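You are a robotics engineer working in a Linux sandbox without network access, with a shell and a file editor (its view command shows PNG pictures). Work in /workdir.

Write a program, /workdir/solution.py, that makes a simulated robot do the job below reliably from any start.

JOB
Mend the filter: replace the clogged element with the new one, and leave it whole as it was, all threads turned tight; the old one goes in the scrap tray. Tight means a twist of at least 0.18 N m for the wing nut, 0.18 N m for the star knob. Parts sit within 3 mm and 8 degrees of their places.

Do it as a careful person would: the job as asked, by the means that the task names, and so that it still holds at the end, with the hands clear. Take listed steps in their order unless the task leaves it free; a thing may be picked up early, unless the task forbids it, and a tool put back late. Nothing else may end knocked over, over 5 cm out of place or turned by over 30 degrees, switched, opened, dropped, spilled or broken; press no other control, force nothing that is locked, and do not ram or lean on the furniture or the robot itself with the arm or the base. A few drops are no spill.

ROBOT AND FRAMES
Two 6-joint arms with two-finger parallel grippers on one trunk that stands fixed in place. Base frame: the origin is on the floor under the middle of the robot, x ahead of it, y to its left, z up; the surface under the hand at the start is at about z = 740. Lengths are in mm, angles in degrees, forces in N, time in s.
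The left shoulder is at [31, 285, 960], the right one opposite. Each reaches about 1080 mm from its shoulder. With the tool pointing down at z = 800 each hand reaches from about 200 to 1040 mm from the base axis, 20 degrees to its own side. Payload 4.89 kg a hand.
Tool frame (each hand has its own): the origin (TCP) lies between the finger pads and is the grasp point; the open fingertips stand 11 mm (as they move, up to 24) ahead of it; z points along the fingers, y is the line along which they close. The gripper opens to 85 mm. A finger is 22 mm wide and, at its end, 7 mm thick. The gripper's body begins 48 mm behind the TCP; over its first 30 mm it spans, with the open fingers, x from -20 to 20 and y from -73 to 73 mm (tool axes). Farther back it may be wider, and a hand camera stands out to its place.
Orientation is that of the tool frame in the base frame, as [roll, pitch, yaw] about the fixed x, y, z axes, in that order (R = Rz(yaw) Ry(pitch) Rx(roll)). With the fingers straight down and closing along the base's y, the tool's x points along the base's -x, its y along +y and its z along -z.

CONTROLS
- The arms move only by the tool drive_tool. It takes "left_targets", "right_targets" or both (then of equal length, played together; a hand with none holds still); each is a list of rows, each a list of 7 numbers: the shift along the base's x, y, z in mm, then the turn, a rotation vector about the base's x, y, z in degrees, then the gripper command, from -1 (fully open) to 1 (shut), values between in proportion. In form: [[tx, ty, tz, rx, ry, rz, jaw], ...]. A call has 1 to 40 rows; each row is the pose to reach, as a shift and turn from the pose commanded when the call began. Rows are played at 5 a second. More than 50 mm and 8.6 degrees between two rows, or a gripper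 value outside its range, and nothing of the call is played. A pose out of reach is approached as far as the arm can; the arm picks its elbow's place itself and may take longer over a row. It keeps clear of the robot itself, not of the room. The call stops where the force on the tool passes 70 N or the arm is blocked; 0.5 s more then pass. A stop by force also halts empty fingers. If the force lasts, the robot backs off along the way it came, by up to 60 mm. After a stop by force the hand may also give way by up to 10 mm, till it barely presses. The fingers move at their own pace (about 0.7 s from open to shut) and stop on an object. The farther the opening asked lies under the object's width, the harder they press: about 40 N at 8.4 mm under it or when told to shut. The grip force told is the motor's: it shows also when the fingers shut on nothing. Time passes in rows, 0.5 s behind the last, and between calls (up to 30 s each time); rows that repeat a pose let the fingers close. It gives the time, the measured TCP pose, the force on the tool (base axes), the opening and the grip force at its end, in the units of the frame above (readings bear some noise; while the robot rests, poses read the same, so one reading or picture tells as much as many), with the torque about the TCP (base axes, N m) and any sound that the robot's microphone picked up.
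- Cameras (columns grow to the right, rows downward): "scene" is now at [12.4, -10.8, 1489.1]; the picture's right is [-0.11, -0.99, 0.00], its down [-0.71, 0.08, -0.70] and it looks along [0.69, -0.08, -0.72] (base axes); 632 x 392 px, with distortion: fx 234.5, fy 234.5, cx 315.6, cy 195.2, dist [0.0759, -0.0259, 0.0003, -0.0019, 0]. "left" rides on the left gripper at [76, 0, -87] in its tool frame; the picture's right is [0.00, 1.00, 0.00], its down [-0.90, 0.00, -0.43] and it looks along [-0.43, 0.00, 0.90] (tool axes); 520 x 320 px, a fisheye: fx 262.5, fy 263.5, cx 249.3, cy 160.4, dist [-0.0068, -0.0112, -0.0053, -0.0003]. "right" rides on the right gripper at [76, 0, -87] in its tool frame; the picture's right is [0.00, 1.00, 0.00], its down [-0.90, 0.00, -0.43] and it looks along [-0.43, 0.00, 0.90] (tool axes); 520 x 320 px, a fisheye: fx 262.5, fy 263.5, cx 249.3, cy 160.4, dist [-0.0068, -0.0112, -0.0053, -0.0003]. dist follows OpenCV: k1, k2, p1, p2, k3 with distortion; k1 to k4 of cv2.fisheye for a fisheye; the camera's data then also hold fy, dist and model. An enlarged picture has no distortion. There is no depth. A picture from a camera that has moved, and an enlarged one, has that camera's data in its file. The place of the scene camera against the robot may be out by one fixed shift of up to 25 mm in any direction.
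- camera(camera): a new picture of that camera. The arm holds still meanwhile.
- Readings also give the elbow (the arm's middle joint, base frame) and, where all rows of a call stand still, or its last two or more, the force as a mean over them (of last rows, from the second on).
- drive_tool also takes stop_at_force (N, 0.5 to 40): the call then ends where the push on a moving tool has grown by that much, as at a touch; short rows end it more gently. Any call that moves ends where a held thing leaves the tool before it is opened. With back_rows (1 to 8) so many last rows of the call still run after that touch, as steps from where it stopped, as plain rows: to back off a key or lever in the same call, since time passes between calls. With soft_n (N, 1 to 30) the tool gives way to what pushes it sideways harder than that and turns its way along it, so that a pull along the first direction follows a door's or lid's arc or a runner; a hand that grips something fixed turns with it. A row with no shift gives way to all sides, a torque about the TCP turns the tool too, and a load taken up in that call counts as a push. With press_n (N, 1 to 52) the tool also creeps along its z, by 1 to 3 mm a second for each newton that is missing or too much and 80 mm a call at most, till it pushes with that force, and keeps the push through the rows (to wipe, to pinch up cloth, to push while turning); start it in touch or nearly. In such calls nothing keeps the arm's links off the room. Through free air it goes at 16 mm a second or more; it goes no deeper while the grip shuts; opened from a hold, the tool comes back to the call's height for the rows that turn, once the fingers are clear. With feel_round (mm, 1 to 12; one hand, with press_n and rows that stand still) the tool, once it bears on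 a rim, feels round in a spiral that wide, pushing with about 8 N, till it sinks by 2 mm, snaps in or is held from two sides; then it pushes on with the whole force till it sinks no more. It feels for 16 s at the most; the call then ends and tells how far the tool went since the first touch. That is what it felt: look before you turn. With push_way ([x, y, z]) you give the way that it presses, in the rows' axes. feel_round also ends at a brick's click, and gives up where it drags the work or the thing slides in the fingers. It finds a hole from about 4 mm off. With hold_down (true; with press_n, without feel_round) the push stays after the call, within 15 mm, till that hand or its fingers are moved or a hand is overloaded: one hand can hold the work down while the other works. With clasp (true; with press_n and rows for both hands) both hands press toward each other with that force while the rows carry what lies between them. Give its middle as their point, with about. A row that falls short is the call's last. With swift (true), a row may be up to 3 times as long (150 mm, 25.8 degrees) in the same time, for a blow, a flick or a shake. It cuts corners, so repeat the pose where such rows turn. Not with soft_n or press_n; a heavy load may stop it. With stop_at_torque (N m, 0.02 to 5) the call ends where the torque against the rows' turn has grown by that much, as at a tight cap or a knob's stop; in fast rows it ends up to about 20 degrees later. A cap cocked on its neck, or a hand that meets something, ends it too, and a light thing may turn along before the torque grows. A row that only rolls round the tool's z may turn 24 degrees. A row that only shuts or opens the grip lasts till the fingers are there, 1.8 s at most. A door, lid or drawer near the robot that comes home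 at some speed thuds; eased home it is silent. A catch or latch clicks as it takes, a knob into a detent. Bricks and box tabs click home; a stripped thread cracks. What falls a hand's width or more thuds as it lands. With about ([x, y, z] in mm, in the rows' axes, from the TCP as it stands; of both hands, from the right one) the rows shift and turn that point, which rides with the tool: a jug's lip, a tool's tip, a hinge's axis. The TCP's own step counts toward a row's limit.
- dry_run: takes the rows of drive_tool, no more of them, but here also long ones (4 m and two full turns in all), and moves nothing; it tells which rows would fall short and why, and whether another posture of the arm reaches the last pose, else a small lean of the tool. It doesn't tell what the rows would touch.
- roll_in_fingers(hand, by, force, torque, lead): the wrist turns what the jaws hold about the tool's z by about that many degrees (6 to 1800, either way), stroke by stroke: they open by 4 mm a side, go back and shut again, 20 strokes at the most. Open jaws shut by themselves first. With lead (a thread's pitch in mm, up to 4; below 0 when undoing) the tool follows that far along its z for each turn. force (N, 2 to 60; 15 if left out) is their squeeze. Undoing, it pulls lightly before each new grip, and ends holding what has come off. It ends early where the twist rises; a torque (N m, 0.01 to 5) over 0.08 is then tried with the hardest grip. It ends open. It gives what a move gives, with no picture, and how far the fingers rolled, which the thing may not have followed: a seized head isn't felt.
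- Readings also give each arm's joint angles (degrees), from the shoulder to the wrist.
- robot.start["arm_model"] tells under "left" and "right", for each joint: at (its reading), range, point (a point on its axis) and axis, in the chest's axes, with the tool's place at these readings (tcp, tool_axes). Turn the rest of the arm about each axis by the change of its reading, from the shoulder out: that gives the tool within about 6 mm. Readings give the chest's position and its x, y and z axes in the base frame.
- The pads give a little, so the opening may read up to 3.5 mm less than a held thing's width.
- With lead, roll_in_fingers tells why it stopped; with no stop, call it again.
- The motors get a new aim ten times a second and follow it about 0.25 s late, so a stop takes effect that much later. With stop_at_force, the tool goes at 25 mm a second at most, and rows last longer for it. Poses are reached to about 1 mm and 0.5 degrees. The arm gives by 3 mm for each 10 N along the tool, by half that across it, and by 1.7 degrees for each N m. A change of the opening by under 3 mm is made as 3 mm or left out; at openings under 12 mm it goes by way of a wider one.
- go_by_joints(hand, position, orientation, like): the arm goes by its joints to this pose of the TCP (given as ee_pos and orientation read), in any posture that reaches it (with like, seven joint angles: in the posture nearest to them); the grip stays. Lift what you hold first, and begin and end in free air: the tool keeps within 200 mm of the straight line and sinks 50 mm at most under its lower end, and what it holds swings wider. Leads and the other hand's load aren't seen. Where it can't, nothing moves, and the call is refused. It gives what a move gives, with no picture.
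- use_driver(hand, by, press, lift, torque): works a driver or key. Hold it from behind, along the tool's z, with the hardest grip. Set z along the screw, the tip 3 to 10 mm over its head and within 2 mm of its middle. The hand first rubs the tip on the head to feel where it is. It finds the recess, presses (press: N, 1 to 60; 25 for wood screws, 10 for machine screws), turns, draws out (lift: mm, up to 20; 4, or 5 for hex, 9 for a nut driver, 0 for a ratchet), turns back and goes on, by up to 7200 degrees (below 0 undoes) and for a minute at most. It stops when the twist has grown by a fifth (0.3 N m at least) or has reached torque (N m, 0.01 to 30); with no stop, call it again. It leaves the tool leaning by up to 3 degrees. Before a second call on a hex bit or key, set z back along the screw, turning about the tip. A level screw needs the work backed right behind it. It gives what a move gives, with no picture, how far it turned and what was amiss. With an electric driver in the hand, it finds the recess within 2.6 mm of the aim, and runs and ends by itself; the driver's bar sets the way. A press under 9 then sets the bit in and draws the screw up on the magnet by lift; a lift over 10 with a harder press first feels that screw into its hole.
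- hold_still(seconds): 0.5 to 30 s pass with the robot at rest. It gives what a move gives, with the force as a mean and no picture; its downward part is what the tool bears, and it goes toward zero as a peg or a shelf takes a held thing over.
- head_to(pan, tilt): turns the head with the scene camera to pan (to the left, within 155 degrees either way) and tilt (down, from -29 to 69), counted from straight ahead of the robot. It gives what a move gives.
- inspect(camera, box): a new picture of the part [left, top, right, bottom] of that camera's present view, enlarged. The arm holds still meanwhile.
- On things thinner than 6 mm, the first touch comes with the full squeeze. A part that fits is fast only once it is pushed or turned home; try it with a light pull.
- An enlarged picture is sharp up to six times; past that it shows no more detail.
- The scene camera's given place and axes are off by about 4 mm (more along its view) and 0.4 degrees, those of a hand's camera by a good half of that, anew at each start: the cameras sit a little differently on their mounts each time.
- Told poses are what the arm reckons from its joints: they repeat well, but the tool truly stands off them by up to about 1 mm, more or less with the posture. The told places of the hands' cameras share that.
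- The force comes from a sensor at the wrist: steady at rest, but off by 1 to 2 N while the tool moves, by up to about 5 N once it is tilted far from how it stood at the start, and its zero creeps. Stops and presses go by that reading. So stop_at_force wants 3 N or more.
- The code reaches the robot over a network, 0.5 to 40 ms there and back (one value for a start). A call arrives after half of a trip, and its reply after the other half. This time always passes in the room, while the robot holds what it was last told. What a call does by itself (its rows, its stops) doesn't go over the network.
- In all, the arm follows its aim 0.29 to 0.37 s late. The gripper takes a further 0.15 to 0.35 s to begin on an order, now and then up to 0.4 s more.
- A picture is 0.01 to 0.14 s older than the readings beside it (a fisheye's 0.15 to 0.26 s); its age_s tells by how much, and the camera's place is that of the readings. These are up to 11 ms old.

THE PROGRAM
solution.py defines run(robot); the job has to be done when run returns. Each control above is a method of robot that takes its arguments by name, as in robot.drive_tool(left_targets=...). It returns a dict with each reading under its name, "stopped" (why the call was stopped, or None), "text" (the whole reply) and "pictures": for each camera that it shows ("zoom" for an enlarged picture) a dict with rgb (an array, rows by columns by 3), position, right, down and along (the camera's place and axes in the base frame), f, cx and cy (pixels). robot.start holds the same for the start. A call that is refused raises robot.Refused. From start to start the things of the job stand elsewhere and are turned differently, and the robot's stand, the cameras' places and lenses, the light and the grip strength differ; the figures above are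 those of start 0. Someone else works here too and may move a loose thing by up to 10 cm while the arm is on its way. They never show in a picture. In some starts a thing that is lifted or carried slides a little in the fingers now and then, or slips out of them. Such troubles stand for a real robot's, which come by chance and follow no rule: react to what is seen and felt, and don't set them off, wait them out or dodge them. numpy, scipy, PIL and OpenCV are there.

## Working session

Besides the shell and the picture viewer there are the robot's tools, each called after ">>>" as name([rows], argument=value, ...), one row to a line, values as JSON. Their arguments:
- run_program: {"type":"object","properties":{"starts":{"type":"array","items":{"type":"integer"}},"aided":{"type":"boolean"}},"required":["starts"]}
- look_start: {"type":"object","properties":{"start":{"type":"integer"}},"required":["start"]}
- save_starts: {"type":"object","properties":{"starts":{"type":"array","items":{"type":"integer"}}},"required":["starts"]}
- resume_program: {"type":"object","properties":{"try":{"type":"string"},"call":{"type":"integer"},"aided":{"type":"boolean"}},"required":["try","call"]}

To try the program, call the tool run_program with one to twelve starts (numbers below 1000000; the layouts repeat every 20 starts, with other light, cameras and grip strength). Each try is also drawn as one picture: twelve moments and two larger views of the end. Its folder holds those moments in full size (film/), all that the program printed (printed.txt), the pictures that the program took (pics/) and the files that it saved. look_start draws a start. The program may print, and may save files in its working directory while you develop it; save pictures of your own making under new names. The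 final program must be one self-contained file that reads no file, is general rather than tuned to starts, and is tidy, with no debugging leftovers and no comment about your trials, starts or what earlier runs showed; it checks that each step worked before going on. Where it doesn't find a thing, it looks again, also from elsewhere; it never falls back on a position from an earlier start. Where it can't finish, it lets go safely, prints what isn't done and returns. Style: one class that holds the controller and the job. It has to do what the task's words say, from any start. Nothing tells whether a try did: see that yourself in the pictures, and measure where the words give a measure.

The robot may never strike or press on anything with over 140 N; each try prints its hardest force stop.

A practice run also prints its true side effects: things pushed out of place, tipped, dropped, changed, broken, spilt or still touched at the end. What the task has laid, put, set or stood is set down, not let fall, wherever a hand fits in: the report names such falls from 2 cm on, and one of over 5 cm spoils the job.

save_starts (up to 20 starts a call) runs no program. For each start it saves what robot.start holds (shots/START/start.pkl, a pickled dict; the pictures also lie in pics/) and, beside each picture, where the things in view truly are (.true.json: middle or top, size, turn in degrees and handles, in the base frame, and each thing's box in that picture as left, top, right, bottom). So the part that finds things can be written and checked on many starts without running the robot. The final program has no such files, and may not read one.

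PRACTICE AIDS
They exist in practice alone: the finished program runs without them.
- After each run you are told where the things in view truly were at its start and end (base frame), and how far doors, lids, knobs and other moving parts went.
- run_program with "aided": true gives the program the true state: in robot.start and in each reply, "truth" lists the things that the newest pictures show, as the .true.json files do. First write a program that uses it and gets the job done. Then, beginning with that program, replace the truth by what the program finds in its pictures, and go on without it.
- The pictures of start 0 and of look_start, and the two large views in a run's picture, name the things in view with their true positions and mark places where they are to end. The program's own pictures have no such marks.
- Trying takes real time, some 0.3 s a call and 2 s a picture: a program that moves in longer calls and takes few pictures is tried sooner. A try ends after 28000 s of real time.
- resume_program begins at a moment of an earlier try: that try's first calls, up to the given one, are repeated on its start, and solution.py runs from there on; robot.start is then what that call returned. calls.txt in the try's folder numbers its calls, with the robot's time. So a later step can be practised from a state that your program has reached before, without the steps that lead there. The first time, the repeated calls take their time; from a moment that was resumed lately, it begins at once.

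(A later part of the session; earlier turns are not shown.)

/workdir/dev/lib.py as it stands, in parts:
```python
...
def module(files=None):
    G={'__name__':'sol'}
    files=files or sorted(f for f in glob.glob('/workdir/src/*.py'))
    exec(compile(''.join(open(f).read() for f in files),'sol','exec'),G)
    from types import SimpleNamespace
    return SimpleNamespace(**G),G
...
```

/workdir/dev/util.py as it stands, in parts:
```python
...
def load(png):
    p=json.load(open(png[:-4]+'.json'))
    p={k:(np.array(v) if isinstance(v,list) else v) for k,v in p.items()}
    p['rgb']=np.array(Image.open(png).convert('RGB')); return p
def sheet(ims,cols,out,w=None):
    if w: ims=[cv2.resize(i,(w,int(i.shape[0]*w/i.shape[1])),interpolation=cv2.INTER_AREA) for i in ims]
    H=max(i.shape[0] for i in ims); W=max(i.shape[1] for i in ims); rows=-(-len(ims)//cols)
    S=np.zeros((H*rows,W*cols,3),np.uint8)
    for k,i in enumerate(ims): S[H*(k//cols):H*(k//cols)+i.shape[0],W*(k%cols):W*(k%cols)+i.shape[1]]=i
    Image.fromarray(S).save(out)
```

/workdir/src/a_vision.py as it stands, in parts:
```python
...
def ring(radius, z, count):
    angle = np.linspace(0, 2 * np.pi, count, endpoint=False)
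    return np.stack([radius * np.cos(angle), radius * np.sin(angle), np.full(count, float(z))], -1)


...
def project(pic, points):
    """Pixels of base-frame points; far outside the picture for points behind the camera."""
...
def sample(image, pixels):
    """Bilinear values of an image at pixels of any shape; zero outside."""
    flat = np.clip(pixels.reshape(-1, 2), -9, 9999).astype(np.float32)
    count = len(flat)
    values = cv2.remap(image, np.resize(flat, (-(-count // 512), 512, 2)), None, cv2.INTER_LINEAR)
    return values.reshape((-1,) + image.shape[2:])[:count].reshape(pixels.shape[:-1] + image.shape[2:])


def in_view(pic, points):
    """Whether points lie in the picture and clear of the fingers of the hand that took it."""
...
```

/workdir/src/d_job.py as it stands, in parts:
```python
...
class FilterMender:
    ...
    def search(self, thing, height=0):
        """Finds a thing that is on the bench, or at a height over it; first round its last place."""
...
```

```bash
cd /workdir; sed -n 1,400p src/d_job.py
```

```text
# ---------------------------------------------------------------- the job

SEEN = 0.4  # the least score of a fit that is believed where a thing is expected
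FOUND = 0.48  # and anywhere else
MARGIN = 35.0  # kept between a travelling arm and all else
HOVER = 150.0  # fingertips and loads travel at least this high, above any loose thing that may have been moved
TIGHT = 0.38  # N m
ATTEMPTS = 9


class FilterMender:
    """Works the two arms to change the filter's element."""

    def __init__(self, robot):
        self.robot = robot
        self.readings = dict(robot.start)
        self.hands = [new_hand(side, robot.start) for side in ("left", "right")]
        self.main = None  # the hand that does the fine work on the stud
        self.views = [dict(robot.start["pictures"]["scene"])]
        self.fresh = {}  # each hand's wide view since the last move
        self.blocked = []  # places where a part did not go down
        self.upset = False  # a mishap has not been recovered from yet
        self.axis = np.array([700.0, 0.0, 740.0])  # the stud's foot on the bench; a guess until it is found
        self.knob = new_part("star knob", KNOB, [("red", 18, 17)], seat=166, grip=31, width=32.5, opening=54,
                             pinch=(20, 35), falls=[(0, 58), (30, 62), (30, 179)],
                             period=60, pitch=1.0, travel=6.5)
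        self.hood = new_part("hood", HOOD, [("dark", 80, 45)], seat=40, grip=135.5, width=34, opening=58,
                             pinch=(127, 34), falls=[(0, 90)], leans=(0, -12))
        self.nut = new_part("wing nut", NUT, [("yellow", 10, 12)], seat=120, grip=25.7, width=16, opening=50,
                            pinch=(14, 38), falls=[(90, 124), (72, 90), (108, 90)],
                            period=180, pitch=1.25, travel=7.2)
        self.plate = new_part("retaining plate", PLATE, [], seat=99, grip=35, width=22, opening=48,
                              pinch=(6.5, 56), falls=[(0, 145), (0, 179)])
        self.old, self.new = (
            new_part(name, ELEMENT, [(tint, 42, 29)], seat=40, grip=63, width=58, opening=80,
                     pinch=(48, 58), falls=[(0, 90)], leans=(25, -25))
            for name, tint in (("clogged element", "dark"), ("new element", "orange")))
        self.tray = new_thing("scrap tray", TRAY, [("red", 15, 65)], period=180)
        self.housing = new_thing("housing", HOUSING)
        self.leaflet = new_thing("leaflet", LEAFLET)
        self.parts = [self.knob, self.hood, self.nut, self.plate, self.old, self.new]
        self.things = self.parts + [self.tray, self.housing, self.leaflet]

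    # ------------------------------------------------------------ driving

    def reading(self, hand, name):
        return np.array(self.readings[f"{hand.side}_{name}"], float)

    def tool(self, hand):
        return pose_of(self.reading(hand, "ee_pos"), turn("xyz", self.reading(hand, "orientation")))

    def play(self, hand, aims, openings=None, **guard):
        """Drives a hand through aims in one call; gives whether the guard ended it."""
        poses = tool_pose(aims)
        openings = np.broadcast_to(hand.opening if openings is None else openings, len(aims))
        turns = Rotation.from_matrix(poses[:, :3, :3] @ hand.sent[:3, :3].T).as_rotvec(degrees=True)
        turns[:, 2] = np.unwrap(turns[:, 2], period=360)
        rows = np.column_stack([poses[:, :3, 3] - hand.sent[:3, 3], turns, 1 - 2 * openings / OPEN])
        reply = self.robot.drive_tool(**{f"{hand.side}_targets": rows.tolist()}, **guard)
        self.readings.update(reply)
        self.fresh = {}
        hand.aim, hand.sent, hand.opening = np.array(aims[-1]), poses[-1], openings[-1]
        stop = reply["stopped"] or ("the arm fell short" if "out of reach" in reply["text"] else None)
        if stop is None:
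            return False
        reached = aim_of(hand, self.tool(hand))
        if guard and "asked" in stop:
            hand.aim = aim_with(hand.aim, reached[2], reached[3])
            hand.sent = tool_pose(hand.aim)
            return True
        hand.aim, hand.sent = reached, self.tool(hand)
        raise RuntimeError(stop)

    def follow(self, hand, aims):
        for chunk in np.array_split(aims, math.ceil(len(aims) / 22)):
            self.play(hand, chunk)
        hand.sent = self.tool(hand)

    def move(self, hand, corners):
        """Goes through free air by way of these aims, and comes to rest at the last."""
        legs = [[*steps_between(a, b), b] for a, b in zip([hand.aim, *corners], corners) if not np.allclose(a, b)]
        self.follow(hand, np.concatenate(legs + [[corners[-1]]]))

    def set_fingers(self, hand, opening):
        self.play(hand, [hand.aim] * 2, [hand.opening, opening])

    def lower(self, hand, z, step, force=5):
        """Goes straight down to z at the most; gives whether it touched something on the way."""
        aims = steps_between(hand.aim, aim_with(hand.aim, z), step)
        return any(self.play(hand, chunk, stop_at_force=force)
                   for chunk in np.array_split(aims, math.ceil(len(aims) / 40)))

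    def touch_down(self, hand, z, beyond):
        """Goes down to meet something at z; a touch well above that is tried again more firmly."""
        touched = self.lower(hand, z - beyond, 3.5)
        if touched and hand.aim[2] > z + 2.5:
            touched = self.lower(hand, z - beyond - 10, 3.5, force=12)
        return touched

    def rise(self, hand):
        """Goes straight back up to the height from which the hand came down."""
        if hand.aim[2] < hand.hover - 1:
            self.play(hand, [*steps_between(hand.aim, aim_with(hand.aim, hand.hover), 15)]
                      + [aim_with(hand.aim, hand.hover)] * 2)

    # ------------------------------------------------------------ planning

    def gauge(self, hand, other_aim, ignored=()):
        """A function that tells for aims how far the arm and its load stay off all else and the end of reach."""
        names = [thing.name for thing in (*ignored, hand.load) if thing]
        things = cKDTree(np.concatenate([np.zeros((1, 3))] + [
            placed(thing.pose, thing.shape.cloud) for thing in self.things
            if thing.pose is not None and thing.name not in names]))
        arm = cKDTree(arm_balls(self.other(hand), other_aim[None])[0][0])

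        def room(aims):
            middles, radii, spare = arm_balls(hand, np.array(aims))
            gaps = np.minimum(things.query(middles, distance_upper_bound=200)[0], arm.query(middles)[0] - 70)
            over_bench = (middles[..., 2] - radii)[:, radii > 25] - self.axis[2]
            return np.min([(gaps - radii).min(1), over_bench.min(1), spare], 0)

        return room

    def other(self, hand):
        return self.hands[hand is self.hands[0]]

    def travel(self, hand, goal):
        """Takes a hand to an aim along a clear way, with the other hand out of it."""
        other = self.other(hand)
        if goal is not hand.rest and not np.allclose(other.aim, other.rest):
            self.travel(other, other.rest)
        room = self.gauge(hand, other.aim)
        at_start, at_goal = room([hand.aim, goal])
        best, best_spare = None, -np.inf
        for way in routes(hand.aim, goal):
            aims = np.concatenate([steps_between(a, b, 15, 8) for a, b in zip(way, way[1:])])
            gone = np.cumsum(np.linalg.norm(np.diff(aims[:, :3], axis=0, prepend=[hand.aim[:3]]), axis=1))
            wanted = np.minimum(MARGIN, np.minimum(at_start + 0.3 * gone, at_goal + 0.3 * (gone[-1] - gone)))
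            gaps = room(aims)
            spare = (gaps - wanted).min()
            if spare > best_spare and gaps.min() > min(at_start - 3, 3):
                best, best_spare = way, spare
            if best_spare > -3:
                break
        if best is None or at_goal < 0:
            raise RuntimeError(f"the {hand.side} hand has no clear way")
        self.move(hand, best[1:])
        hand.hover = goal[2]

    def on_stud(self, place):
        return apart(place, self.axis) < 15

    def place_of(self, thing):
        """A thing's foot; or the bench under its middle, if it has fallen over."""
        if is_fallen(thing):
            return np.array([*placed(thing.pose, thing.shape.middle)[:2], self.axis[2]])
        return thing.pose[:3, 3]

    def hover_over(self, aim, place):
        """An aim raised so far that the hand, and a part it holds, are clear of what stands at a place."""
        level = self.axis[2] + (STUD + 15 if self.on_stud(place) else HOVER)
        return aim_with(aim, aim[2] + max(70, level - place[2]))

    def best_aim(self, hand, part, pose, grip, step):
        """The aim that holds a part at a pose, turned by steps to leave room if need be; and that room."""
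        place = pose[:3, 3]
        ignored = [part] + [thing for thing in self.things if thing.pose is not None
                            and thing is not self.leaflet and apart(thing.pose[:3, 3], place) < 15]
        room = self.gauge(hand, self.other(hand).rest, ignored)
        unturned = wrap(heading(pose) - heading(tool_pose(aim_for(grip, place, 0)) @ grip), part.period or 360)
        turns = step * np.arange(-(360 // step), 360 // step + 1)
        aims = np.array([aim_for(grip, place, unturned + by) for by in turns])
        hovers = np.array([self.hover_over(aim, place) for aim in aims])
        rooms = np.min([room(aims), room((aims + hovers) / 2), room(hovers)], 0)
        best = np.argmax(np.minimum(rooms, 50) - 0.05 * abs(turns))
        return aims[best], rooms[best]

    def best_grip(self, hand, part, *places):
        """The way to hold a part that leaves a hand enough room at all these places, and that room."""
        rooms = [min(self.best_aim(hand, part, pose_of(place), grip, 30)[1] for place in places)
                 for grip in ([hand.grip] if hand.load is part else part.grips)]
        best = np.argmax(np.minimum(rooms, 40))
        return part.grips[best], rooms[best]

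    def room_at(self, hand, part, *places):
        return self.best_grip(hand, part, *places)[1]

    def best_tipping(self, part, hands):
        """The hand and the aims that best bring a fallen part upright, or else swing its top toward the arm."""
        tilt, options = tilt_of(part.pose), []
        leans = [0] if part is self.nut and tilt < 105 else [-40, -28, -15, 0]  # leaning pads miss a wing's low tip
        moves = [(1, lean, min(lean + tilt, 62)) for lean in leans if lean + tilt < 100 or lean < -30]
        moves += [(1, 0, 0), (-1, 0, 0)]
        for hand in hands:
            room = self.gauge(hand, self.other(hand).rest, [part])
            for (side, lean, end_lean), swing in itertools.product(moves, range(-180, 181, 30)):
                aims = tipping(hand, part, side, lean, end_lean, swing)
                raised = [aim_with(aim, aim[2] + by) for aim in aims[[0, -1]] for by in (HOVER / 2, HOVER)]
                gap = room([*aims, *raised]).min()
                gain = end_lean - lean or -abs(wrap(aims[-1, 3] + 90 * (1 - side) - facing(hand, aims[-1])))
                merit = gain + 0.5 * min(gap, 30) - 0.02 * abs(swing) + 12 * (hand is self.main)
                options.append((gap > 4, merit, hand, aims))
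        clear, _, hand, aims = max(options, key=lambda option: option[:2])
        if not clear:
            raise RuntimeError(f"there is no room to stand the {part.name} up")
        return hand, aims

    def free_place(self, part, hands):
        """An open place on the bench near the filter, where these hands can set a part down and take it."""
        others = np.concatenate([placed(thing.pose, thing.shape.cloud) for thing in self.things
                                 if thing.pose is not None and thing is not part] + self.blocked)
        places = self.axis + np.concatenate([ring(radius, 0, 36) for radius in (170, 200, 230)])
        gaps = cKDTree(others[:, :2]).query(places[:, :2])[0] - part.shape.radius
        stretch = np.mean([abs(np.linalg.norm(places - hand.shoulder, axis=1) - 650) for hand in hands], 0)
        merit = np.minimum(gaps, 80) - 0.15 * np.linalg.norm(places - self.axis, axis=1) - 0.05 * stretch
        for i in np.argsort(-merit):
            if gaps[i] > 25 and all(self.room_at(hand, part, places[i]) > 20 for hand in hands):
                return places[i]
        raise RuntimeError(f"there is no room to set the {part.name} down")

    # ------------------------------------------------------------ looking

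    def picture(self, hand, point=None, size=0):
        """A picture of a hand's camera; enlarged round a point, if one is given."""
        tool = self.tool(hand)
        if point is None:
            pic = self.robot.camera(camera=hand.side)["pictures"][hand.side]
        else:
            point = placed(np.linalg.inv(tool), point)
            half = np.clip(hand.lens["f"] * size / math.dist(point, hand.lens["position"]), 40, 150)
            middle = np.clip(project(hand.lens, point), half, np.array(hand.lens["rgb"].shape[1::-1]) - half)
            box = np.concatenate([middle - half, middle + half]).astype(int).tolist()
            pic = self.robot.inspect(camera=hand.side, box=box)["pictures"]["zoom"]
        pic = moved(pic, tool @ hand.mount @ np.linalg.inv(tool))
        return dict(pic, tool=tool, opening=self.reading(hand, "width"))

    def view(self, hand):
        if hand.side not in self.fresh:
            self.fresh[hand.side] = self.picture(hand)
            self.views.append(self.fresh[hand.side])
        return self.fresh[hand.side]

    def match(self, hand, thing, place, spread, least=SEEN):
        """The pose of a thing near a place, as a hand's camera shows it; None if it isn't there."""
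        shape = thing.shape
        pic = self.picture(hand, place + shape.middle, shape.size + spread[0])
        shifts = [*spread[:2], max(spread[2], 5)]
        fits = [fit(pic, shape, standing_poses(thing, place), [*shifts, *spread[3:], 18 if thing.period else 0])]
        if thing.lost and not self.on_stud(place):
            fits.append(fit(pic, shape, lying_poses(thing, place), [*shifts, 9, 9, 18]))
        pose, score = max(fits, key=lambda entry: entry[1])
        if not spread[2]:  # the height is known better than the picture tells it
            sight = placed(pose, shape.middle) - pic["position"]
            pose[:3, 3] += sight * (place[2] - min(lowest(shape, pose), pose[2, 3])) / sight[2]
        return pose if score > least else None

    def hand_over(self, place, heights):
        """Takes a free hand over a place, at the first of these heights with room; gives it, or None."""
        hands = sorted(self.hands, key=lambda hand: (hand is not self.main, apart(hand.shoulder, place)))
        for height, hand in itertools.product(heights, hands):
            aim = np.array([*place[:2], self.axis[2] + height, 0, 0])
            if not hand.load and aim[0] > 330 and self.gauge(hand, self.other(hand).rest)([aim])[0] > MARGIN:
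                hand.opening = OPEN
                self.travel(hand, aim)
                return hand
        return None

    def viewpoints(self, centre):
        """Yields the hands where they are, then one that has gone to each of many places round a centre."""
        yield from sorted(self.hands, key=lambda hand: math.dist(hand.aim[:3], centre))
        for by in [(0, 0, 0), *ring(170, 0, 4), *ring(340, 0, 6)]:
            hand = self.hand_over(centre + by, [420] if self.leaflet.pose is None else [280, 380])
            if hand:
                yield hand

    def is_plausible(self, thing, place, view):
        """Whether a sighting is within reach, new, and neither on nor behind a thing at least as big."""
        others = [other for other in self.things if other.pose is not None and other.name != thing.name
                  and other.shape.radius > 0.9 * thing.shape.radius and not (thing is self.old and other is self.tray)]
        sight = np.linspace(place + thing.shape.middle, view["position"], 150)
        for other in others:
            if other is not self.leaflet and apart(place, self.place_of(other)) < 0.7 * other.shape.radius:
                return False
            if other is not self.housing and cKDTree(sight).query(placed(other.pose, other.shape.cloud))[0].min() < 9:
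                return False
        return (place[0] > 300 and min(apart(place, hand.shoulder) for hand in self.hands) < 1040
                and in_view(view, place + UP * thing.shape.height))

    def search(self, thing, height=0):
        """Finds a thing that is on the bench, or at a height over it; first round its last place."""
        known = thing.pose is not None
        centre = self.place_of(thing) if known else self.axis
        spread = max(25, 0.55 * thing.shape.size)
        for hand in self.viewpoints(centre):
            view = self.view(hand)
            places = sorted(sightings(view, thing, self.axis + UP * height, 600),
                            key=lambda place: known and apart(place, centre) > 130)
            for place in itertools.islice((place for place in places if self.is_plausible(thing, place, view)), 3):
                pose = self.match(hand, thing, place, [spread, spread, 0, 0, 0], FOUND)
                if pose is not None and all(apart(pose[:3, 3], missed) > 10 for missed in thing.missed_at):
                    thing.pose = pose
                    return
        thing.missed_at = []
        raise RuntimeError(f"the {thing.name} is not to be seen")

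    def examine(self, hand, part):
        """Measures a part anew from close over its place."""
        place = self.place_of(part)
        pose = self.match(hand, part, place, [4, 4, 9, 0, 0] if self.on_stud(place) else [14, 14, 0, 0, 0])
        if pose is None and self.on_stud(place):
            pose = self.match(hand, part, place, [14, 14, 14, 8, 8], FOUND)
        if pose is None:
            part.lost = True
            raise RuntimeError(f"the {part.name} is not where it was")
        part.pose, part.missed_at = pose, []

    def locate(self, part):
        """Finds a lost part. A sighting that a close look doesn't bear out is passed over next time."""
        last_pose = part.pose
        self.search(part)
        part.missed_at.append(part.pose[:3, 3])
        try:
            heights = max(part.shape.height + 90, HOVER + TIP) + np.arange(0, 240, 70)
            hand = self.hand_over(self.place_of(part), heights)
            if hand is None:
                raise RuntimeError(f"the {part.name} seems to be out of reach")
            self.examine(hand, part)
        except RuntimeError:
            part.pose = last_pose
            raise

    def check_grip(self, hand):
        """Measures how the load lies in the fingers, in which it may have slid or tipped."""
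        part, tool = hand.load, self.tool(hand)
        if not self.holds(hand, part.width):
            raise RuntimeError(f"the {part.name} has left the hand")
        shape, twist = part.shape, 14 if part.period else 0
        pic = self.picture(hand, placed(tool @ hand.grip, shape.middle), shape.size + 12)
        guesses = [tool @ hand.grip @ pose_of([0, 0, 0], turn("z", by)) for by in {0, -1.5 * twist, 1.5 * twist}]
        level, level_score = fit(pic, shape, guesses, [0, 1.5, 14, 0, 0, twist], turn("z", heading(tool)))
        tipped, tipped_score = fit(pic, shape, [level, tool @ hand.grip], [8, 1, 8, 0, 15, twist], tool[:3, :3])
        pose, score = (tipped, tipped_score) if tipped_score > 1.06 * level_score else (level, level_score)
        if score > SEEN:
            hand.grip = np.linalg.inv(tool) @ pose
        return score > SEEN

    # ------------------------------------------------------------ getting ready

    def place_filter(self, axis):
        self.axis = np.array(axis)
        self.housing.pose = pose_of(axis)
        for part in self.parts:
            if part is not self.new:
                part.pose = pose_of(self.axis + UP * part.seat)

    def survey(self):
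        """Finds the filter, the leaflet that stands in the arms' way, the new element and the tray."""
        whole = new_thing("filter", HOOD, [("red", 145, 17), ("dark", 80, 45)])
        self.search(whole, self.hood.seat)
        self.place_filter(whole.pose[:3, 3] - UP * self.hood.seat)
        for hand in self.hands:
            self.view(hand)
        for hand in itertools.islice(self.viewpoints(self.axis), 1, 5):
            self.view(hand)
            pose, _ = best_leaflet(self.views, self.axis, 600, 15, np.arange(-180, 180, 7.5))
            pose, score = best_leaflet(self.views, pose[:3, 3], 24, 4, heading(pose) + np.arange(-8, 9))
            if score > 0.3:
                self.leaflet.pose = pose
                break
        self.search(self.new)
        self.search(self.tray)
        self.main = max(self.hands, key=self.fitness)

    def fitness(self, hand):
        """How well a hand is placed to work on the filter, and then to get the new element."""
        at_filter = self.room_at(hand, self.knob, self.knob.pose[:3, 3])
        at_new = self.room_at(hand, self.new, self.new.pose[:3, 3], self.old.pose[:3, 3])
        return at_filter > 15, at_new > 15, min(at_filter, 2 * at_new)

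    def calibrate(self):
        """Feels the knob's height and views it from all round, to learn where the stud and the camera are."""
        hand, knob = self.main, self.knob
        top = self.axis + UP * (knob.seat + KNOB.height)
        hand.opening, hand.mount = OPEN, np.eye(4)
        self.travel(hand, np.array([*top + 80 * UP, facing(hand, top), 0]))
        pose = self.match(hand, knob, top - UP * KNOB.height, [20, 20, 0, 0, 0])
        if pose is None:
            raise RuntimeError("the knob is not on the hood")
        top[:2] = pose[:2, 3]
        hand.opening = 0
        self.move(hand, [np.array([*top + 45 * UP, *hand.aim[3:]])])
        if not self.touch_down(hand, top[2] + TIP, 20):
            raise RuntimeError("the knob is not felt")
        top[2] = hand.aim[2] - TIP
        self.rise(hand)
        hand.opening = OPEN
        sights = []
        for height, by in (80, 0), (80, -120), (20, -120), (20, 0), (20, 120), (80, 120):
```

```bash
cd /workdir; sed -n 401,900p src/d_job.py
```

```text
            self.move(hand, [np.array([*top + height * UP, facing(hand, top) + by, 0])])
            pose = self.match(hand, knob, top - UP * KNOB.height, [10, 10, 8, 0, 0])
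            if pose is not None:
                sights.append((self.tool(hand), placed(np.linalg.inv(self.tool(hand)) @ pose, UP * KNOB.height)))
        if len(sights) < 5:
            raise RuntimeError("the knob is not seen well")

        def mount(x):
            rotation = turn("xyz", x[3:6])
            return pose_of(x[:3] + (np.eye(3) - rotation) @ hand.lens["position"], rotation)

        def misses(x):
            return np.concatenate([(placed(tool @ mount(x), seen) - top - [*x[6:], 0]) / 0.3 for tool, seen in sights]
                                  + [x[:3] / 3, x[3:6] / 0.3])

        x = least_squares(misses, np.zeros(8), loss="soft_l1").x
        hand.mount = mount(x)
        self.place_filter(top + [*x[6:], -knob.seat - KNOB.height])

    # ------------------------------------------------------------ threads

    def roll(self, hand, yaw, swing, **guard):
        aims = steps_between(hand.aim, aim_with(hand.aim, yaw=yaw), swing=swing)
        return self.play(hand, aims, **guard)

    def regrip(self, hand, part, yaw, z):
        """Lets a part on the stud go, rolls the wrist back to a yaw and grips it again at a height."""
        level = aim_with(hand.aim, z)
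        back = steps_between(level, aim_with(level, yaw=yaw), swing=23.5)
        self.play(hand, [level, level, *back, back[-1], back[-1]], [0] + [part.opening] * (len(back) + 2) + [0])
        if not self.holds(hand, part.width):
            raise RuntimeError(f"the {part.name} is not between the fingers")

    def is_caught(self, hand, z, zero):
        """Whether a thread holds the gripped part down against a light pull from a height."""
        self.play(hand, [aim_with(hand.aim, z + 3.5)] * 4)
        return self.reading(hand, "force")[2] - zero < -3

    def unscrew(self, hand, part, zero):
        end, stroke = facing(hand, hand.aim) + ROLL, 2 * ROLL // part.period * part.period
        z = hand.aim[2]
        highest = z + part.travel
        for _ in range(round((part.travel / part.pitch + 4) * 360 / stroke)):
            z = min(z + part.pitch * (end - hand.aim[3]) / 360, highest)
            self.roll(hand, end, 23.5)
            if not self.is_caught(hand, z, zero):
                if not self.play(hand, steps_between(hand.aim, aim_with(hand.aim, z + 12), 3), stop_at_force=8):
                    return
            self.regrip(hand, part, end - stroke, z)
        raise RuntimeError(f"the {part.name} does not come off")

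    def screw(self, hand, part, zero, slack):
        """Runs a part that rests on its thread down to its seat, and tightens it by small steps."""
        end, stroke = facing(hand, hand.aim) - ROLL, 2 * ROLL // part.period * part.period
        z = hand.aim[2]
        lowest = aim_for(part.grips[0], self.axis + UP * part.seat, 0)[2]
        caught = seated = False
        for _ in range(round((part.travel / part.pitch + 5) * 360 / stroke)):
            lead = part.pitch * (hand.aim[3] - end) / 360
            if not caught:
                self.play(hand, [aim_with(hand.aim, z - 2)])
            seated = seated or self.roll(hand, end, 9, stop_at_torque=0.1)
            twist = self.reading(hand, "wrist_torque")[2] - slack
            while seated and twist < TIGHT and hand.aim[3] > end + 1:
                self.roll(hand, max(hand.aim[3] - np.clip((TIGHT - twist) / 0.03, 3, 8), end), 8)
                twist = self.reading(hand, "wrist_torque")[2] - slack
            if twist >= TIGHT:
                return
            seated = twist > 0.07
            caught = caught or self.is_caught(hand, z, zero)
            z = max(z - caught * lead, lowest)
            self.regrip(hand, part, end + stroke, z)
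        raise RuntimeError(f"the {part.name} does not tighten")

    # ------------------------------------------------------------ handling

    def holds(self, hand, width):
        return abs(self.reading(hand, "width") - width) < 5 and self.reading(hand, "grasp_force") > 5

    def reach_down(self, hand, part, z):
        """Lowers the open fingers round a part."""
        if self.lower(hand, z, 5) and self.lower(hand, z, 5, force=9) and hand.aim[2] > z + 3:
            raise RuntimeError(f"the fingers met something on their way to the {part.name}")

    def shut_on(self, hand, part, width):
        self.set_fingers(hand, 0)
        if not self.holds(hand, width):
            raise RuntimeError(f"the fingers missed the {part.name}")

    def grasp(self, hand, part, grip):
        """Shuts the fingers on a part where it is seen to be; gives the force and twist read just before."""
        step = part.period or 15
        hand.opening = part.opening
        aim, _ = self.best_aim(hand, part, part.pose, grip, step)
        self.travel(hand, self.hover_over(aim, part.pose[:3, 3]))
        self.examine(hand, part)
        if is_fallen(part):
            raise RuntimeError(f"the {part.name} has fallen over")
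        aim, room = self.best_aim(hand, part, part.pose, grip, step)
        if room < 2:
            raise RuntimeError(f"there is no room to take the {part.name}")
        self.move(hand, [aim_with(aim, hand.aim[2])])
        self.reach_down(hand, part, aim[2])
        place, part.lost = part.pose[:3, 3], False
        if not self.on_stud(place):
            self.examine(hand, part)
            if apart(part.pose[:3, 3], place) > 4:
                raise RuntimeError(f"the {part.name} has moved")
        zero, slack = self.reading(hand, "force")[2], self.reading(hand, "wrist_torque")[2]
        self.shut_on(hand, part, part.width)
        return zero, slack

    def stand_up(self, part):
        """Tips a fallen part back on its foot, or turns it so that this can be done next."""
        hand, aims = self.best_tipping(part, self.hands)
        hand.opening = opening = min(OPEN, part.pinch[1] + 24)
        self.travel(hand, aim_with(aims[0], aims[0, 2] + HOVER))
        self.examine(hand, part)
        if not is_fallen(part):
            return
        hand, aims = self.best_tipping(part, [hand])
        self.travel(hand, aim_with(aims[0], aims[0, 2] + HOVER))
        self.reach_down(hand, part, aims[0, 2])
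        self.shut_on(hand, part, part.pinch[1])
        self.follow(hand, aims)
        hand.hover = hand.aim[2] + HOVER
        self.lower(hand, hand.aim[2] - 8, 3)
        self.set_fingers(hand, opening)
        self.rise(hand)

    def restore(self, part):
        """Finds a lost part, and stands it up if it has fallen over."""
        for _ in range(4):
            self.locate(part)
            if not is_fallen(part):
                return
            self.stand_up(part)
        raise RuntimeError(f"the {part.name} does not stand up")

    def take(self, hand, part, *places):
        """Lifts a part clear, held so that it can be put on these places."""
        zero, _ = self.grasp(hand, part, self.best_grip(hand, part, part.pose[:3, 3], *places)[0])
        grip = np.linalg.inv(self.tool(hand)) @ part.pose
        if part.pitch and self.on_stud(part.pose[:3, 3]):
            self.unscrew(hand, part, zero)
        hand.load, hand.grip = part, grip
        self.rise(hand)

    def put(self, hand, place):
        """Sets the load down upright on a place; lets go only once it is felt and seen to stand there."""
        part = hand.load
        aim, _ = self.best_aim(hand, part, pose_of(place), hand.grip, 15)
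        self.travel(hand, self.hover_over(aim, place))
        self.check_grip(hand)
        aim = aim_for(hand.grip, place, aim[3])
        self.move(hand, [self.hover_over(aim, place)])
        hand.hover = hand.aim[2]
        touched = self.touch_down(hand, aim[2], 8)
        self.check_grip(hand)
        pose = self.tool(hand) @ hand.grip
        if not touched or pose[2, 3] > place[2] + 3:
            self.blocked.append(place[None])
            raise RuntimeError(f"the {part.name} does not go down on its place")
        part.pose = pose_of([*pose[:2, 3], place[2]], turn("z", heading(pose)))
        hand.load = None
        self.set_fingers(hand, part.opening)
        self.rise(hand)
        self.examine(hand, part)

    def fetch(self, hand, part, *places):
        """Gets a part into a hand; the other hand brings it nearer if need be."""
        other = self.other(hand)
        if part.lost:
            self.restore(part)
        if not (hand.load or other.load) and self.room_at(hand, part, part.pose[:3, 3], *places) < 2:
            self.take(other, part)
        if other.load:
            self.put(other, self.free_place(part, self.hands))
        if not hand.load:
            self.take(hand, part, *places)

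    # ------------------------------------------------------------ the steps

    def remove(self, part):
        self.fetch(self.main, part)
        self.put(self.main, self.free_place(part, [self.main]))

    def is_scrapped(self, part):
        """Looks whether a part is in the tray."""
        self.search(self.tray)
        if part.lost:
            self.locate(part)
        return apart(self.tray.pose[:3, 3], self.place_of(part)) < 55

    def scrap(self, part):
        if self.is_scrapped(part):
            return
        place = self.tray.pose[:3, 3] + UP * TRAY_FLOOR

        def merit(hand):
            return (self.room_at(hand, part, place) > 2, hand.load is part,
                    min(self.room_at(hand, part, place, part.pose[:3, 3]), 40))

        hand = max(self.main, self.other(self.main), key=merit)
        self.fetch(hand, part, place)
        self.put(hand, place)
        if not self.is_scrapped(part):
            raise RuntimeError(f"the {part.name} is not in the tray")

    def check_scrap(self, part):
        part.lost = True
        self.scrap(part)

    def install(self, part):
        hand, seat = self.main, self.axis + UP * part.seat
        self.fetch(hand, part, seat)
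        self.put(hand, seat + UP * part.travel)
        if part.pitch:
            self.screw(hand, part, *self.grasp(hand, part, part.grips[0]))
            self.set_fingers(hand, part.opening)
            self.rise(hand)
            self.examine(hand, part)
        if math.dist(part.pose[:3, 3], seat) > 2.8:
            raise RuntimeError(f"the {part.name} is not on its seat")

    def recover(self):
        """Brings the hands up clear after a mishap, and looks where the loose parts are now."""
        for hand in self.hands:
            if hand.load and not self.holds(hand, hand.load.width):
                part, hand.load = hand.load, None
                under = np.array([*placed(self.tool(hand), hand.grip[:3, 3])[:2], self.axis[2]])
                part.pose = pose_of(self.axis + UP * (part.seat + part.travel) if self.on_stud(under) else under)
            if not hand.load and hand.opening == 0:
                self.set_fingers(hand, min(OPEN, max(self.reading(hand, "width") + 25, 60)))
            self.rise(hand)
        for part in self.parts:
            if self.main and not self.on_stud(part.pose[:3, 3]) and all(hand.load is not part for hand in self.hands):
                part.lost = True
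                with contextlib.suppress(RuntimeError):
                    self.search(part)
        self.upset = False

    def persist(self, action, *parts):
        """Tries an action until it works; gives whether it did."""
        for _ in range(ATTEMPTS):
            try:
                if self.upset:
                    self.recover()
                action(*parts)
                return True
            except (RuntimeError, self.robot.Refused) as trouble:
                print("trouble:", trouble)
                self.upset = True
        return False

    def withdraw(self):
        """Sets down what is still held, and takes both hands away."""
        for hand in self.hands:
            if hand.load:
                self.put(hand, self.free_place(hand.load, [hand]))
        for hand in self.hands:
            self.travel(hand, hand.rest)

    def run(self):
        covers = [self.knob, self.hood, self.nut, self.plate]
        steps = [("find the things", self.survey), ("measure the filter", self.calibrate)]
        steps += [(f"take the {part.name} off", self.remove, part) for part in covers]
        steps += [("put the clogged element in the tray", self.scrap, self.old)]
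        steps += [(f"fit the {part.name}", self.install, part) for part in [self.new, *reversed(covers)]]
        steps += [("see that the clogged element is still in the tray", self.check_scrap, self.old)]
        while steps and self.persist(*steps[0][1:]):
            print("done:", steps.pop(0)[0])
        if not self.persist(self.withdraw):
            steps.append(("take the hands clear",))
        print("not done: " + "; ".join(step[0] for step in steps) if steps else "The filter is mended.")


def run(robot):
    FilterMender(robot).run()
```

```bash
cd /workdir; cat dev/ortho.py dev/fits.py dev/lib.py dev/util.py dev/ed.py dev/sumry.py dev/x_topple.py; ls runs | tail -30; ls runs/028_start17; ls shots | head -50
```

```text
import sys; sys.path.insert(0,'/workdir/dev')
from util import *; from vis import *
def ortho(pic,c,half,n=640):
    o=np.linspace(-half,half,n); P=np.stack(np.meshgrid(o,-o,[0.]),-1)[:,:,0]+c
    im=sample(pic['rgb'],project(pic,P)).copy()
    for v in np.arange(-int(half//5)*5,half,5):
        k=int(round((v+half)/(2*half)*(n-1))); col=(0,255,0) if v==0 else (0,140,255)
        im[k,::4]=col; im[::4,k]=col
    return im
"""helpers: reload the fits of a run with their pictures"""
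from lib import *
import os
def fits(run):
    F=pickle.load(open(f'/workdir/runs/{run}/fits.pkl','rb'))
    pics=[]
    for f in sorted(glob.glob(f'/workdir/runs/{run}/pics/*_zoom.png')):
        j=json.load(open(f[:-4]+'.json')); pics.append((f,j))
    for r in F:
        p=r['pic']
        c=[(np.linalg.norm(np.array(j['position'])-p['position'])+100*np.linalg.norm(np.array(j['along'])-p['along'])+abs(j['f']-p['f'])+abs(j['cx']-p['cx']),f) for f,j in pics]
        r['file']=min(c)[1]; r['miss']=min(c)[0]
    return F
def pic_of(r):
    return dict(r['pic'],rgb=np.array(Image.open(r['file']).convert('RGB')))
def draw(V,pic,shape,pose,col=(0,255,0),im=None):
    im=pic['rgb'].copy() if im is None else im
    e=V.seen_edges(pic,shape,pose)
    for u,v in V.project(pic,V.placed(pose,e[:,0])): cv2.circle(im,(int(round(u)),int(round(v))),1,col,-1)
    return im
import sys,glob,time; sys.path.insert(0,'/workdir/dev')
from util import *
def module(files=None):
    G={'__name__':'sol'}
    files=files or sorted(f for f in glob.glob('/workdir/src/*.py'))
    exec(compile(''.join(open(f).read() for f in files),'sol','exec'),G)
    from types import SimpleNamespace
    return SimpleNamespace(**G),G
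np.set_printoptions(precision=2,suppress=True,linewidth=170)
import json,pickle,glob,numpy as np,cv2
from PIL import Image
LEAF={0:(887,-346,-102),1:(907,-286,-84),2:(1031,-122,-96),3:(938,-148,-87),4:(489,287,94),5:(948,-98,-92),6:(960,-178,-77),7:(946,-253,-96),8:(900,-254,-103),9:(542,291,92),10:(950,-152,-90),11:(859,-250,-83),12:(590,587,83),14:(523,209,85),15:(815,-346,-92),18:(567,328,80)}
def start(s): return pickle.load(open(f'/workdir/shots/{s}/start.pkl','rb'))
def truth(s):
    th={}
    for f in glob.glob(f'/workdir/shots/{s}/pics/*.true.json'):
        for t in json.load(open(f))['things']: th[t['name']]=t
    return th
def load(png):
    p=json.load(open(png[:-4]+'.json'))
    p={k:(np.array(v) if isinstance(v,list) else v) for k,v in p.items()}
    p['rgb']=np.array(Image.open(png).convert('RGB')); return p
def sheet(ims,cols,out,w=None):
    if w: ims=[cv2.resize(i,(w,int(i.shape[0]*w/i.shape[1])),interpolation=cv2.INTER_AREA) for i in ims]
    H=max(i.shape[0] for i in ims); W=max(i.shape[1] for i in ims); rows=-(-len(ims)//cols)
    S=np.zeros((H*rows,W*cols,3),np.uint8)
    for k,i in enumerate(ims): S[H*(k//cols):H*(k//cols)+i.shape[0],W*(k%cols):W*(k%cols)+i.shape[1]]=i
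    Image.fromarray(S).save(out)
def sub(f,a,b,n=1):
    f='/workdir/src/'+f if '/' not in f else f
    s=open(f).read(); assert s.count(a)>=1,(f,a); assert n==0 or s.count(a)==1,('many',a); open(f,'w').write(s.replace(a,b))
def cut(f,a,b,new):
    f='/workdir/src/'+f if '/' not in f else f
    s=open(f).read(); i=s.index(a); j=s.index(b,i) if b else len(s); open(f,'w').write(s[:i]+new+s[j:])
A,B,C,D='a_vision.py','b_things.py','c_arms.py','d_job.py'
import sys,glob,re
for d in sorted(sum([glob.glob('/workdir/runs/%s_*'%a) for a in sys.argv[1:]],[]),key=lambda d:(d.split('_start')[0],int(d.split('start')[-1]))):
    L=open(d+'/printed.txt').read().split('\n')
    sc=[float(x) for l in L if ' match ' in l and 'NONE' not in l for x in re.findall(r'\[(0\.\d+)\]',l)]
    print('==',d.split('/')[-1],[l for l in L if ' main ' in l][:1],'min match',min(sc) if sc else None,L[-2:] if len(L)>2 else L)
    for l in L:
        m=re.search(r'moved \[\s*(\S+)\s+(\S+)\s+([^\s\]]+)\s*\]',l)
        big=m and max(abs(float(v)) for v in m.groups())>3.5
        if big or any(k in l for k in('trouble','not done','STOP','NOTE','NONE','FIRM','tipping','pinch','False','Traceback','Error')): print('   ',l[:190])
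PLAN=[('nut',88,0),('knob',70,1),('plate',102,0),('nut',100,1),('plate',102,1)]
def topple(m, part, deg, rng):
    h=m.main; h.opening=op=min(OPEN, part.pinch[1]+24)
    m.restore(part)
    room=m.gauge(h,m.other(h).rest,[part]); P0=part.pose
    for k in range(100):
        y=heading(P0)+90+180*rng.integers(2) if part is m.nut else heading(P0)+60*rng.integers(6) if part is m.knob else rng.uniform(0,360)
        part.pose=P0@pose_of(0*UP,turn('zyz',[heading(P0)-y,0.3,y-heading(P0)]))
        a=tipping(h,part,1,-40,deg-40,rng.uniform(-180,180))
        if room([*a,a[0]+[0,0,70,0,0],a[-1]+[0,0,70,0,0]]).min()>4: break
    else: part.pose=P0; raise RuntimeError('no way to topple')
    go(m,h,part,a,op); part.pose=P0
def go(m,h,part,a,op):
    h.opening=op
    m.travel(h,aim_with(a[0],a[0,2]+150)); m.reach_down(h,part,a[0,2]); m.set_fingers(h,0); m.follow(h,a)
    h.hover=h.aim[2]+150; m.set_fingers(h,op); m.rise(h); m.play(h,[h.aim]*5); part.lost=True
def invert(m, part, rng):
    h=m.main; h.opening=op=min(OPEN, part.pinch[1]+24)
    m.locate(part); room=m.gauge(h,m.other(h).rest,[part])
    for k in range(200):
        l=0 if part is m.nut else rng.choice([-40,-28,0])
        a=tipping(h,part,-1,l,min(62,l+179-tilt_of(part.pose)),rng.uniform(-180,180))
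        if room([*a,a[0]+[0,0,70,0,0],a[-1]+[0,0,70,0,0]]).min()>4: break
    else: raise RuntimeError('no way to invert')
    go(m,h,part,a,op)
def EXTRA(m):
    rng=np.random.default_rng(SEED); m.count=20
    for name,deg,inv in PLAN:
        part=getattr(m,name)
        try:
            topple(m,part,deg,rng)
            if inv: invert(m,part,rng)
        except RuntimeError as e: P('TOPPLE trouble',e); m.recover()
        def again(part):
            m.restore(part); m.grasp(m.main,part,m.best_grip(m.main,part,part.pose[:3,3])[0]); m.set_fingers(m.main,part.opening); m.rise(m.main)
        global ATTEMPTS; ATTEMPTS=4
        P('RESULT',name,deg,m.persist(again,part))
015_start14
016_start14
017_start14
018_start0
019_start1
019_start12
019_start2
019_start3
019_start4
019_start9
020_start1
021_start4
022_start4
023_start1
024_start1
025_start1
026_start1
027_start1
028_start10
028_start11
028_start13
028_start15
028_start16
028_start17
028_start18
028_start19
028_start5
028_start6
028_start7
028_start8
calls.txt
film
film.png
fits.pkl
pics
printed.txt
solution.py
state_0.pkl
state_14.pkl
state_143.pkl
state_158.pkl
state_179.pkl
state_196.pkl
state_211.pkl
state_32.pkl
state_329.pkl
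state_73.pkl
state_88.pkl
0
1
10
11
12
13
14
15
16
17
18
19
2
3
4
5
6
7
8
9
```

View /workdir/runs/025_start1/pics/289_left.png

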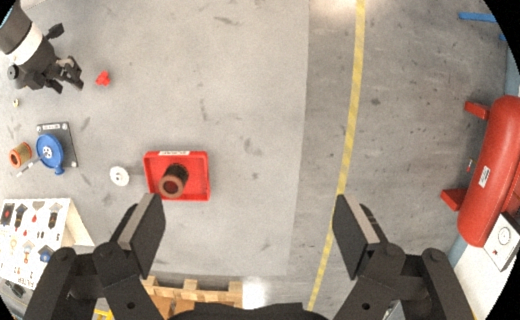

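```bash
cd /workdir; cat > /tmp/h.py <<'E'
import sys; sys.path.insert(0,'/workdir/dev')
from lib import *
V,G=module()
import re
def ortho(pic,c,half,n=500):
    o=np.linspace(-half,half,n); P=np.stack(np.meshgrid(o,-o,[0.]),-1)[:,:,0]+c
    im=V.sample(pic['rgb'],V.project(pic,P)).copy()
    for v in np.arange(-int(half//20)*20,half,20):
        k=int(round((v+half)/(2*half)*(n-1))); col=(0,255,0) if v==0 else (255,255,0)
        im[k,::6]=col; im[::6,k]=col
    return im
ims=[]
for run in ['028_start17','028_start11','028_start7','028_start13','028_start6','028_start18']:
    L=open(f'runs/{run}/printed.txt').read()
    ax=np.array([float(x) for x in re.search(r'axis \[([^\]]+)\]',L).group(1).split()])
    c=[]
    for f in sorted(glob.glob(f'runs/{run}/pics/*_left.png')+glob.glob(f'runs/{run}/pics/*_right.png')):
        p=load(f); d=np.linalg.norm(p['position']-ax); 
        if V.in_view(p,ax+V.ring(100,0,8)).all(): c.append((d,f))
    c.sort(); print(run,ax,c[:4])
    p=load(c[0][1]); ims.append(ortho(p,ax+[0,0,8],130))
sheet(ims,3,'/tmp/o.png')
E
python3 /tmp/h.py; python3 -c "
import json,glob
for f in glob.glob('/workdir/shots/1/pics/*scene.true.json'): print(json.dumps(json.load(open(f)),indent=0)[:3000].replace('\n',''))"
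```

```text
028_start17 [719.85 -77.76 739.6 ] [(np.float64(310.8972404187596), 'runs/028_start17/pics/362_right.png'), (np.float64(310.92936834593155), 'runs/028_start17/pics/335_right.png'), (np.float64(311.36037015008833), 'runs/028_start17/pics/348_right.png'), (np.float64(311.6364839039229), 'runs/028_start17/pics/279_right.png')]
028_start11 [619.01  19.73 739.7 ] [(np.float64(311.0725397716745), 'runs/028_start11/pics/401_right.png'), (np.float64(314.4127080765025), 'runs/028_start11/pics/416_right.png'), (np.float64(314.84079310025885), 'runs/028_start11/pics/447_right.png'), (np.float64(314.847113691709), 'runs/028_start11/pics/454_right.png')]
028_start7 [ 669.1  -128.42  739.6 ] [(np.float64(333.7112590249242), 'runs/028_start7/pics/313_left.png'), (np.float64(349.70652896393), 'runs/028_start7/pics/254_left.png'), (np.float64(372.52645865763685), 'runs/028_start7/pics/279_right.png'), (np.float64(372.811523963517), 'runs/028_start7/pics/291_right.png')]
028_start13 [718.31  19.65 739.7 ] [(np.float64(315.11059423637266), 'runs/028_start13/pics/184_right.png'), (np.float64(320.1314739290719), 'runs/028_start13/pics/201_right.png'), (np.float64(321.17682450637676), 'runs/028_start13/pics/300_right.png'), (np.float64(324.18149021805675), 'runs/028_start13/pics/278_right.png')]
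028_start6 [670.06  21.4  740.4 ] [(np.float64(317.91287422814446), 'runs/028_start6/pics/290_right.png'), (np.float64(318.4377075661738), 'runs/028_start6/pics/348_right.png'), (np.float64(323.71972692438754), 'runs/028_start6/pics/269_right.png'), (np.float64(351.83677692930286), 'runs/028_start6/pics/183_right.png')]
028_start18 [830.18  79.75 740.2 ] [(np.float64(350.81126107923046), 'runs/028_start18/pics/186_left.png'), (np.float64(367.8941925336686), 'runs/028_start18/pics/370_left.png'), (np.float64(553.5445861897666), 'runs/028_start18/pics/010_left.png'), (np.float64(613.5135278867124), 'runs/028_start18/pics/000_left.png')]
{"time_s": 0.0,"things": [{"name": "new element","centre": [634.0,-236.0,772.0],"size": [58.0,58.0,64.0],"yaw": -144.0,"tilt": 0,"foot_top_z": [740.0,804.0],"box": [354,191,372,214]},{"name": "filter hood","centre": [620.0,-80.0,843.0],"size": [90.0,90.0,126.0],"yaw": -90.0,"tilt": 0,"foot_top_z": [780.0,906.0],"handles": [[620.0,-80.0,898.0]],"box": [309,179,335,215]},{"name": "star knob","centre": [620.0,-80.0,919.0],"size": [36.0,33.0,26.0],"yaw": -90.0,"tilt": 0,"foot_top_z": [906.0,932.0],"box": [316,172,328,183]},{"name": "scrap","top": [700.0,280.0,744.0],"size": [142.0,112.0],"yaw": -90.0}]}
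```

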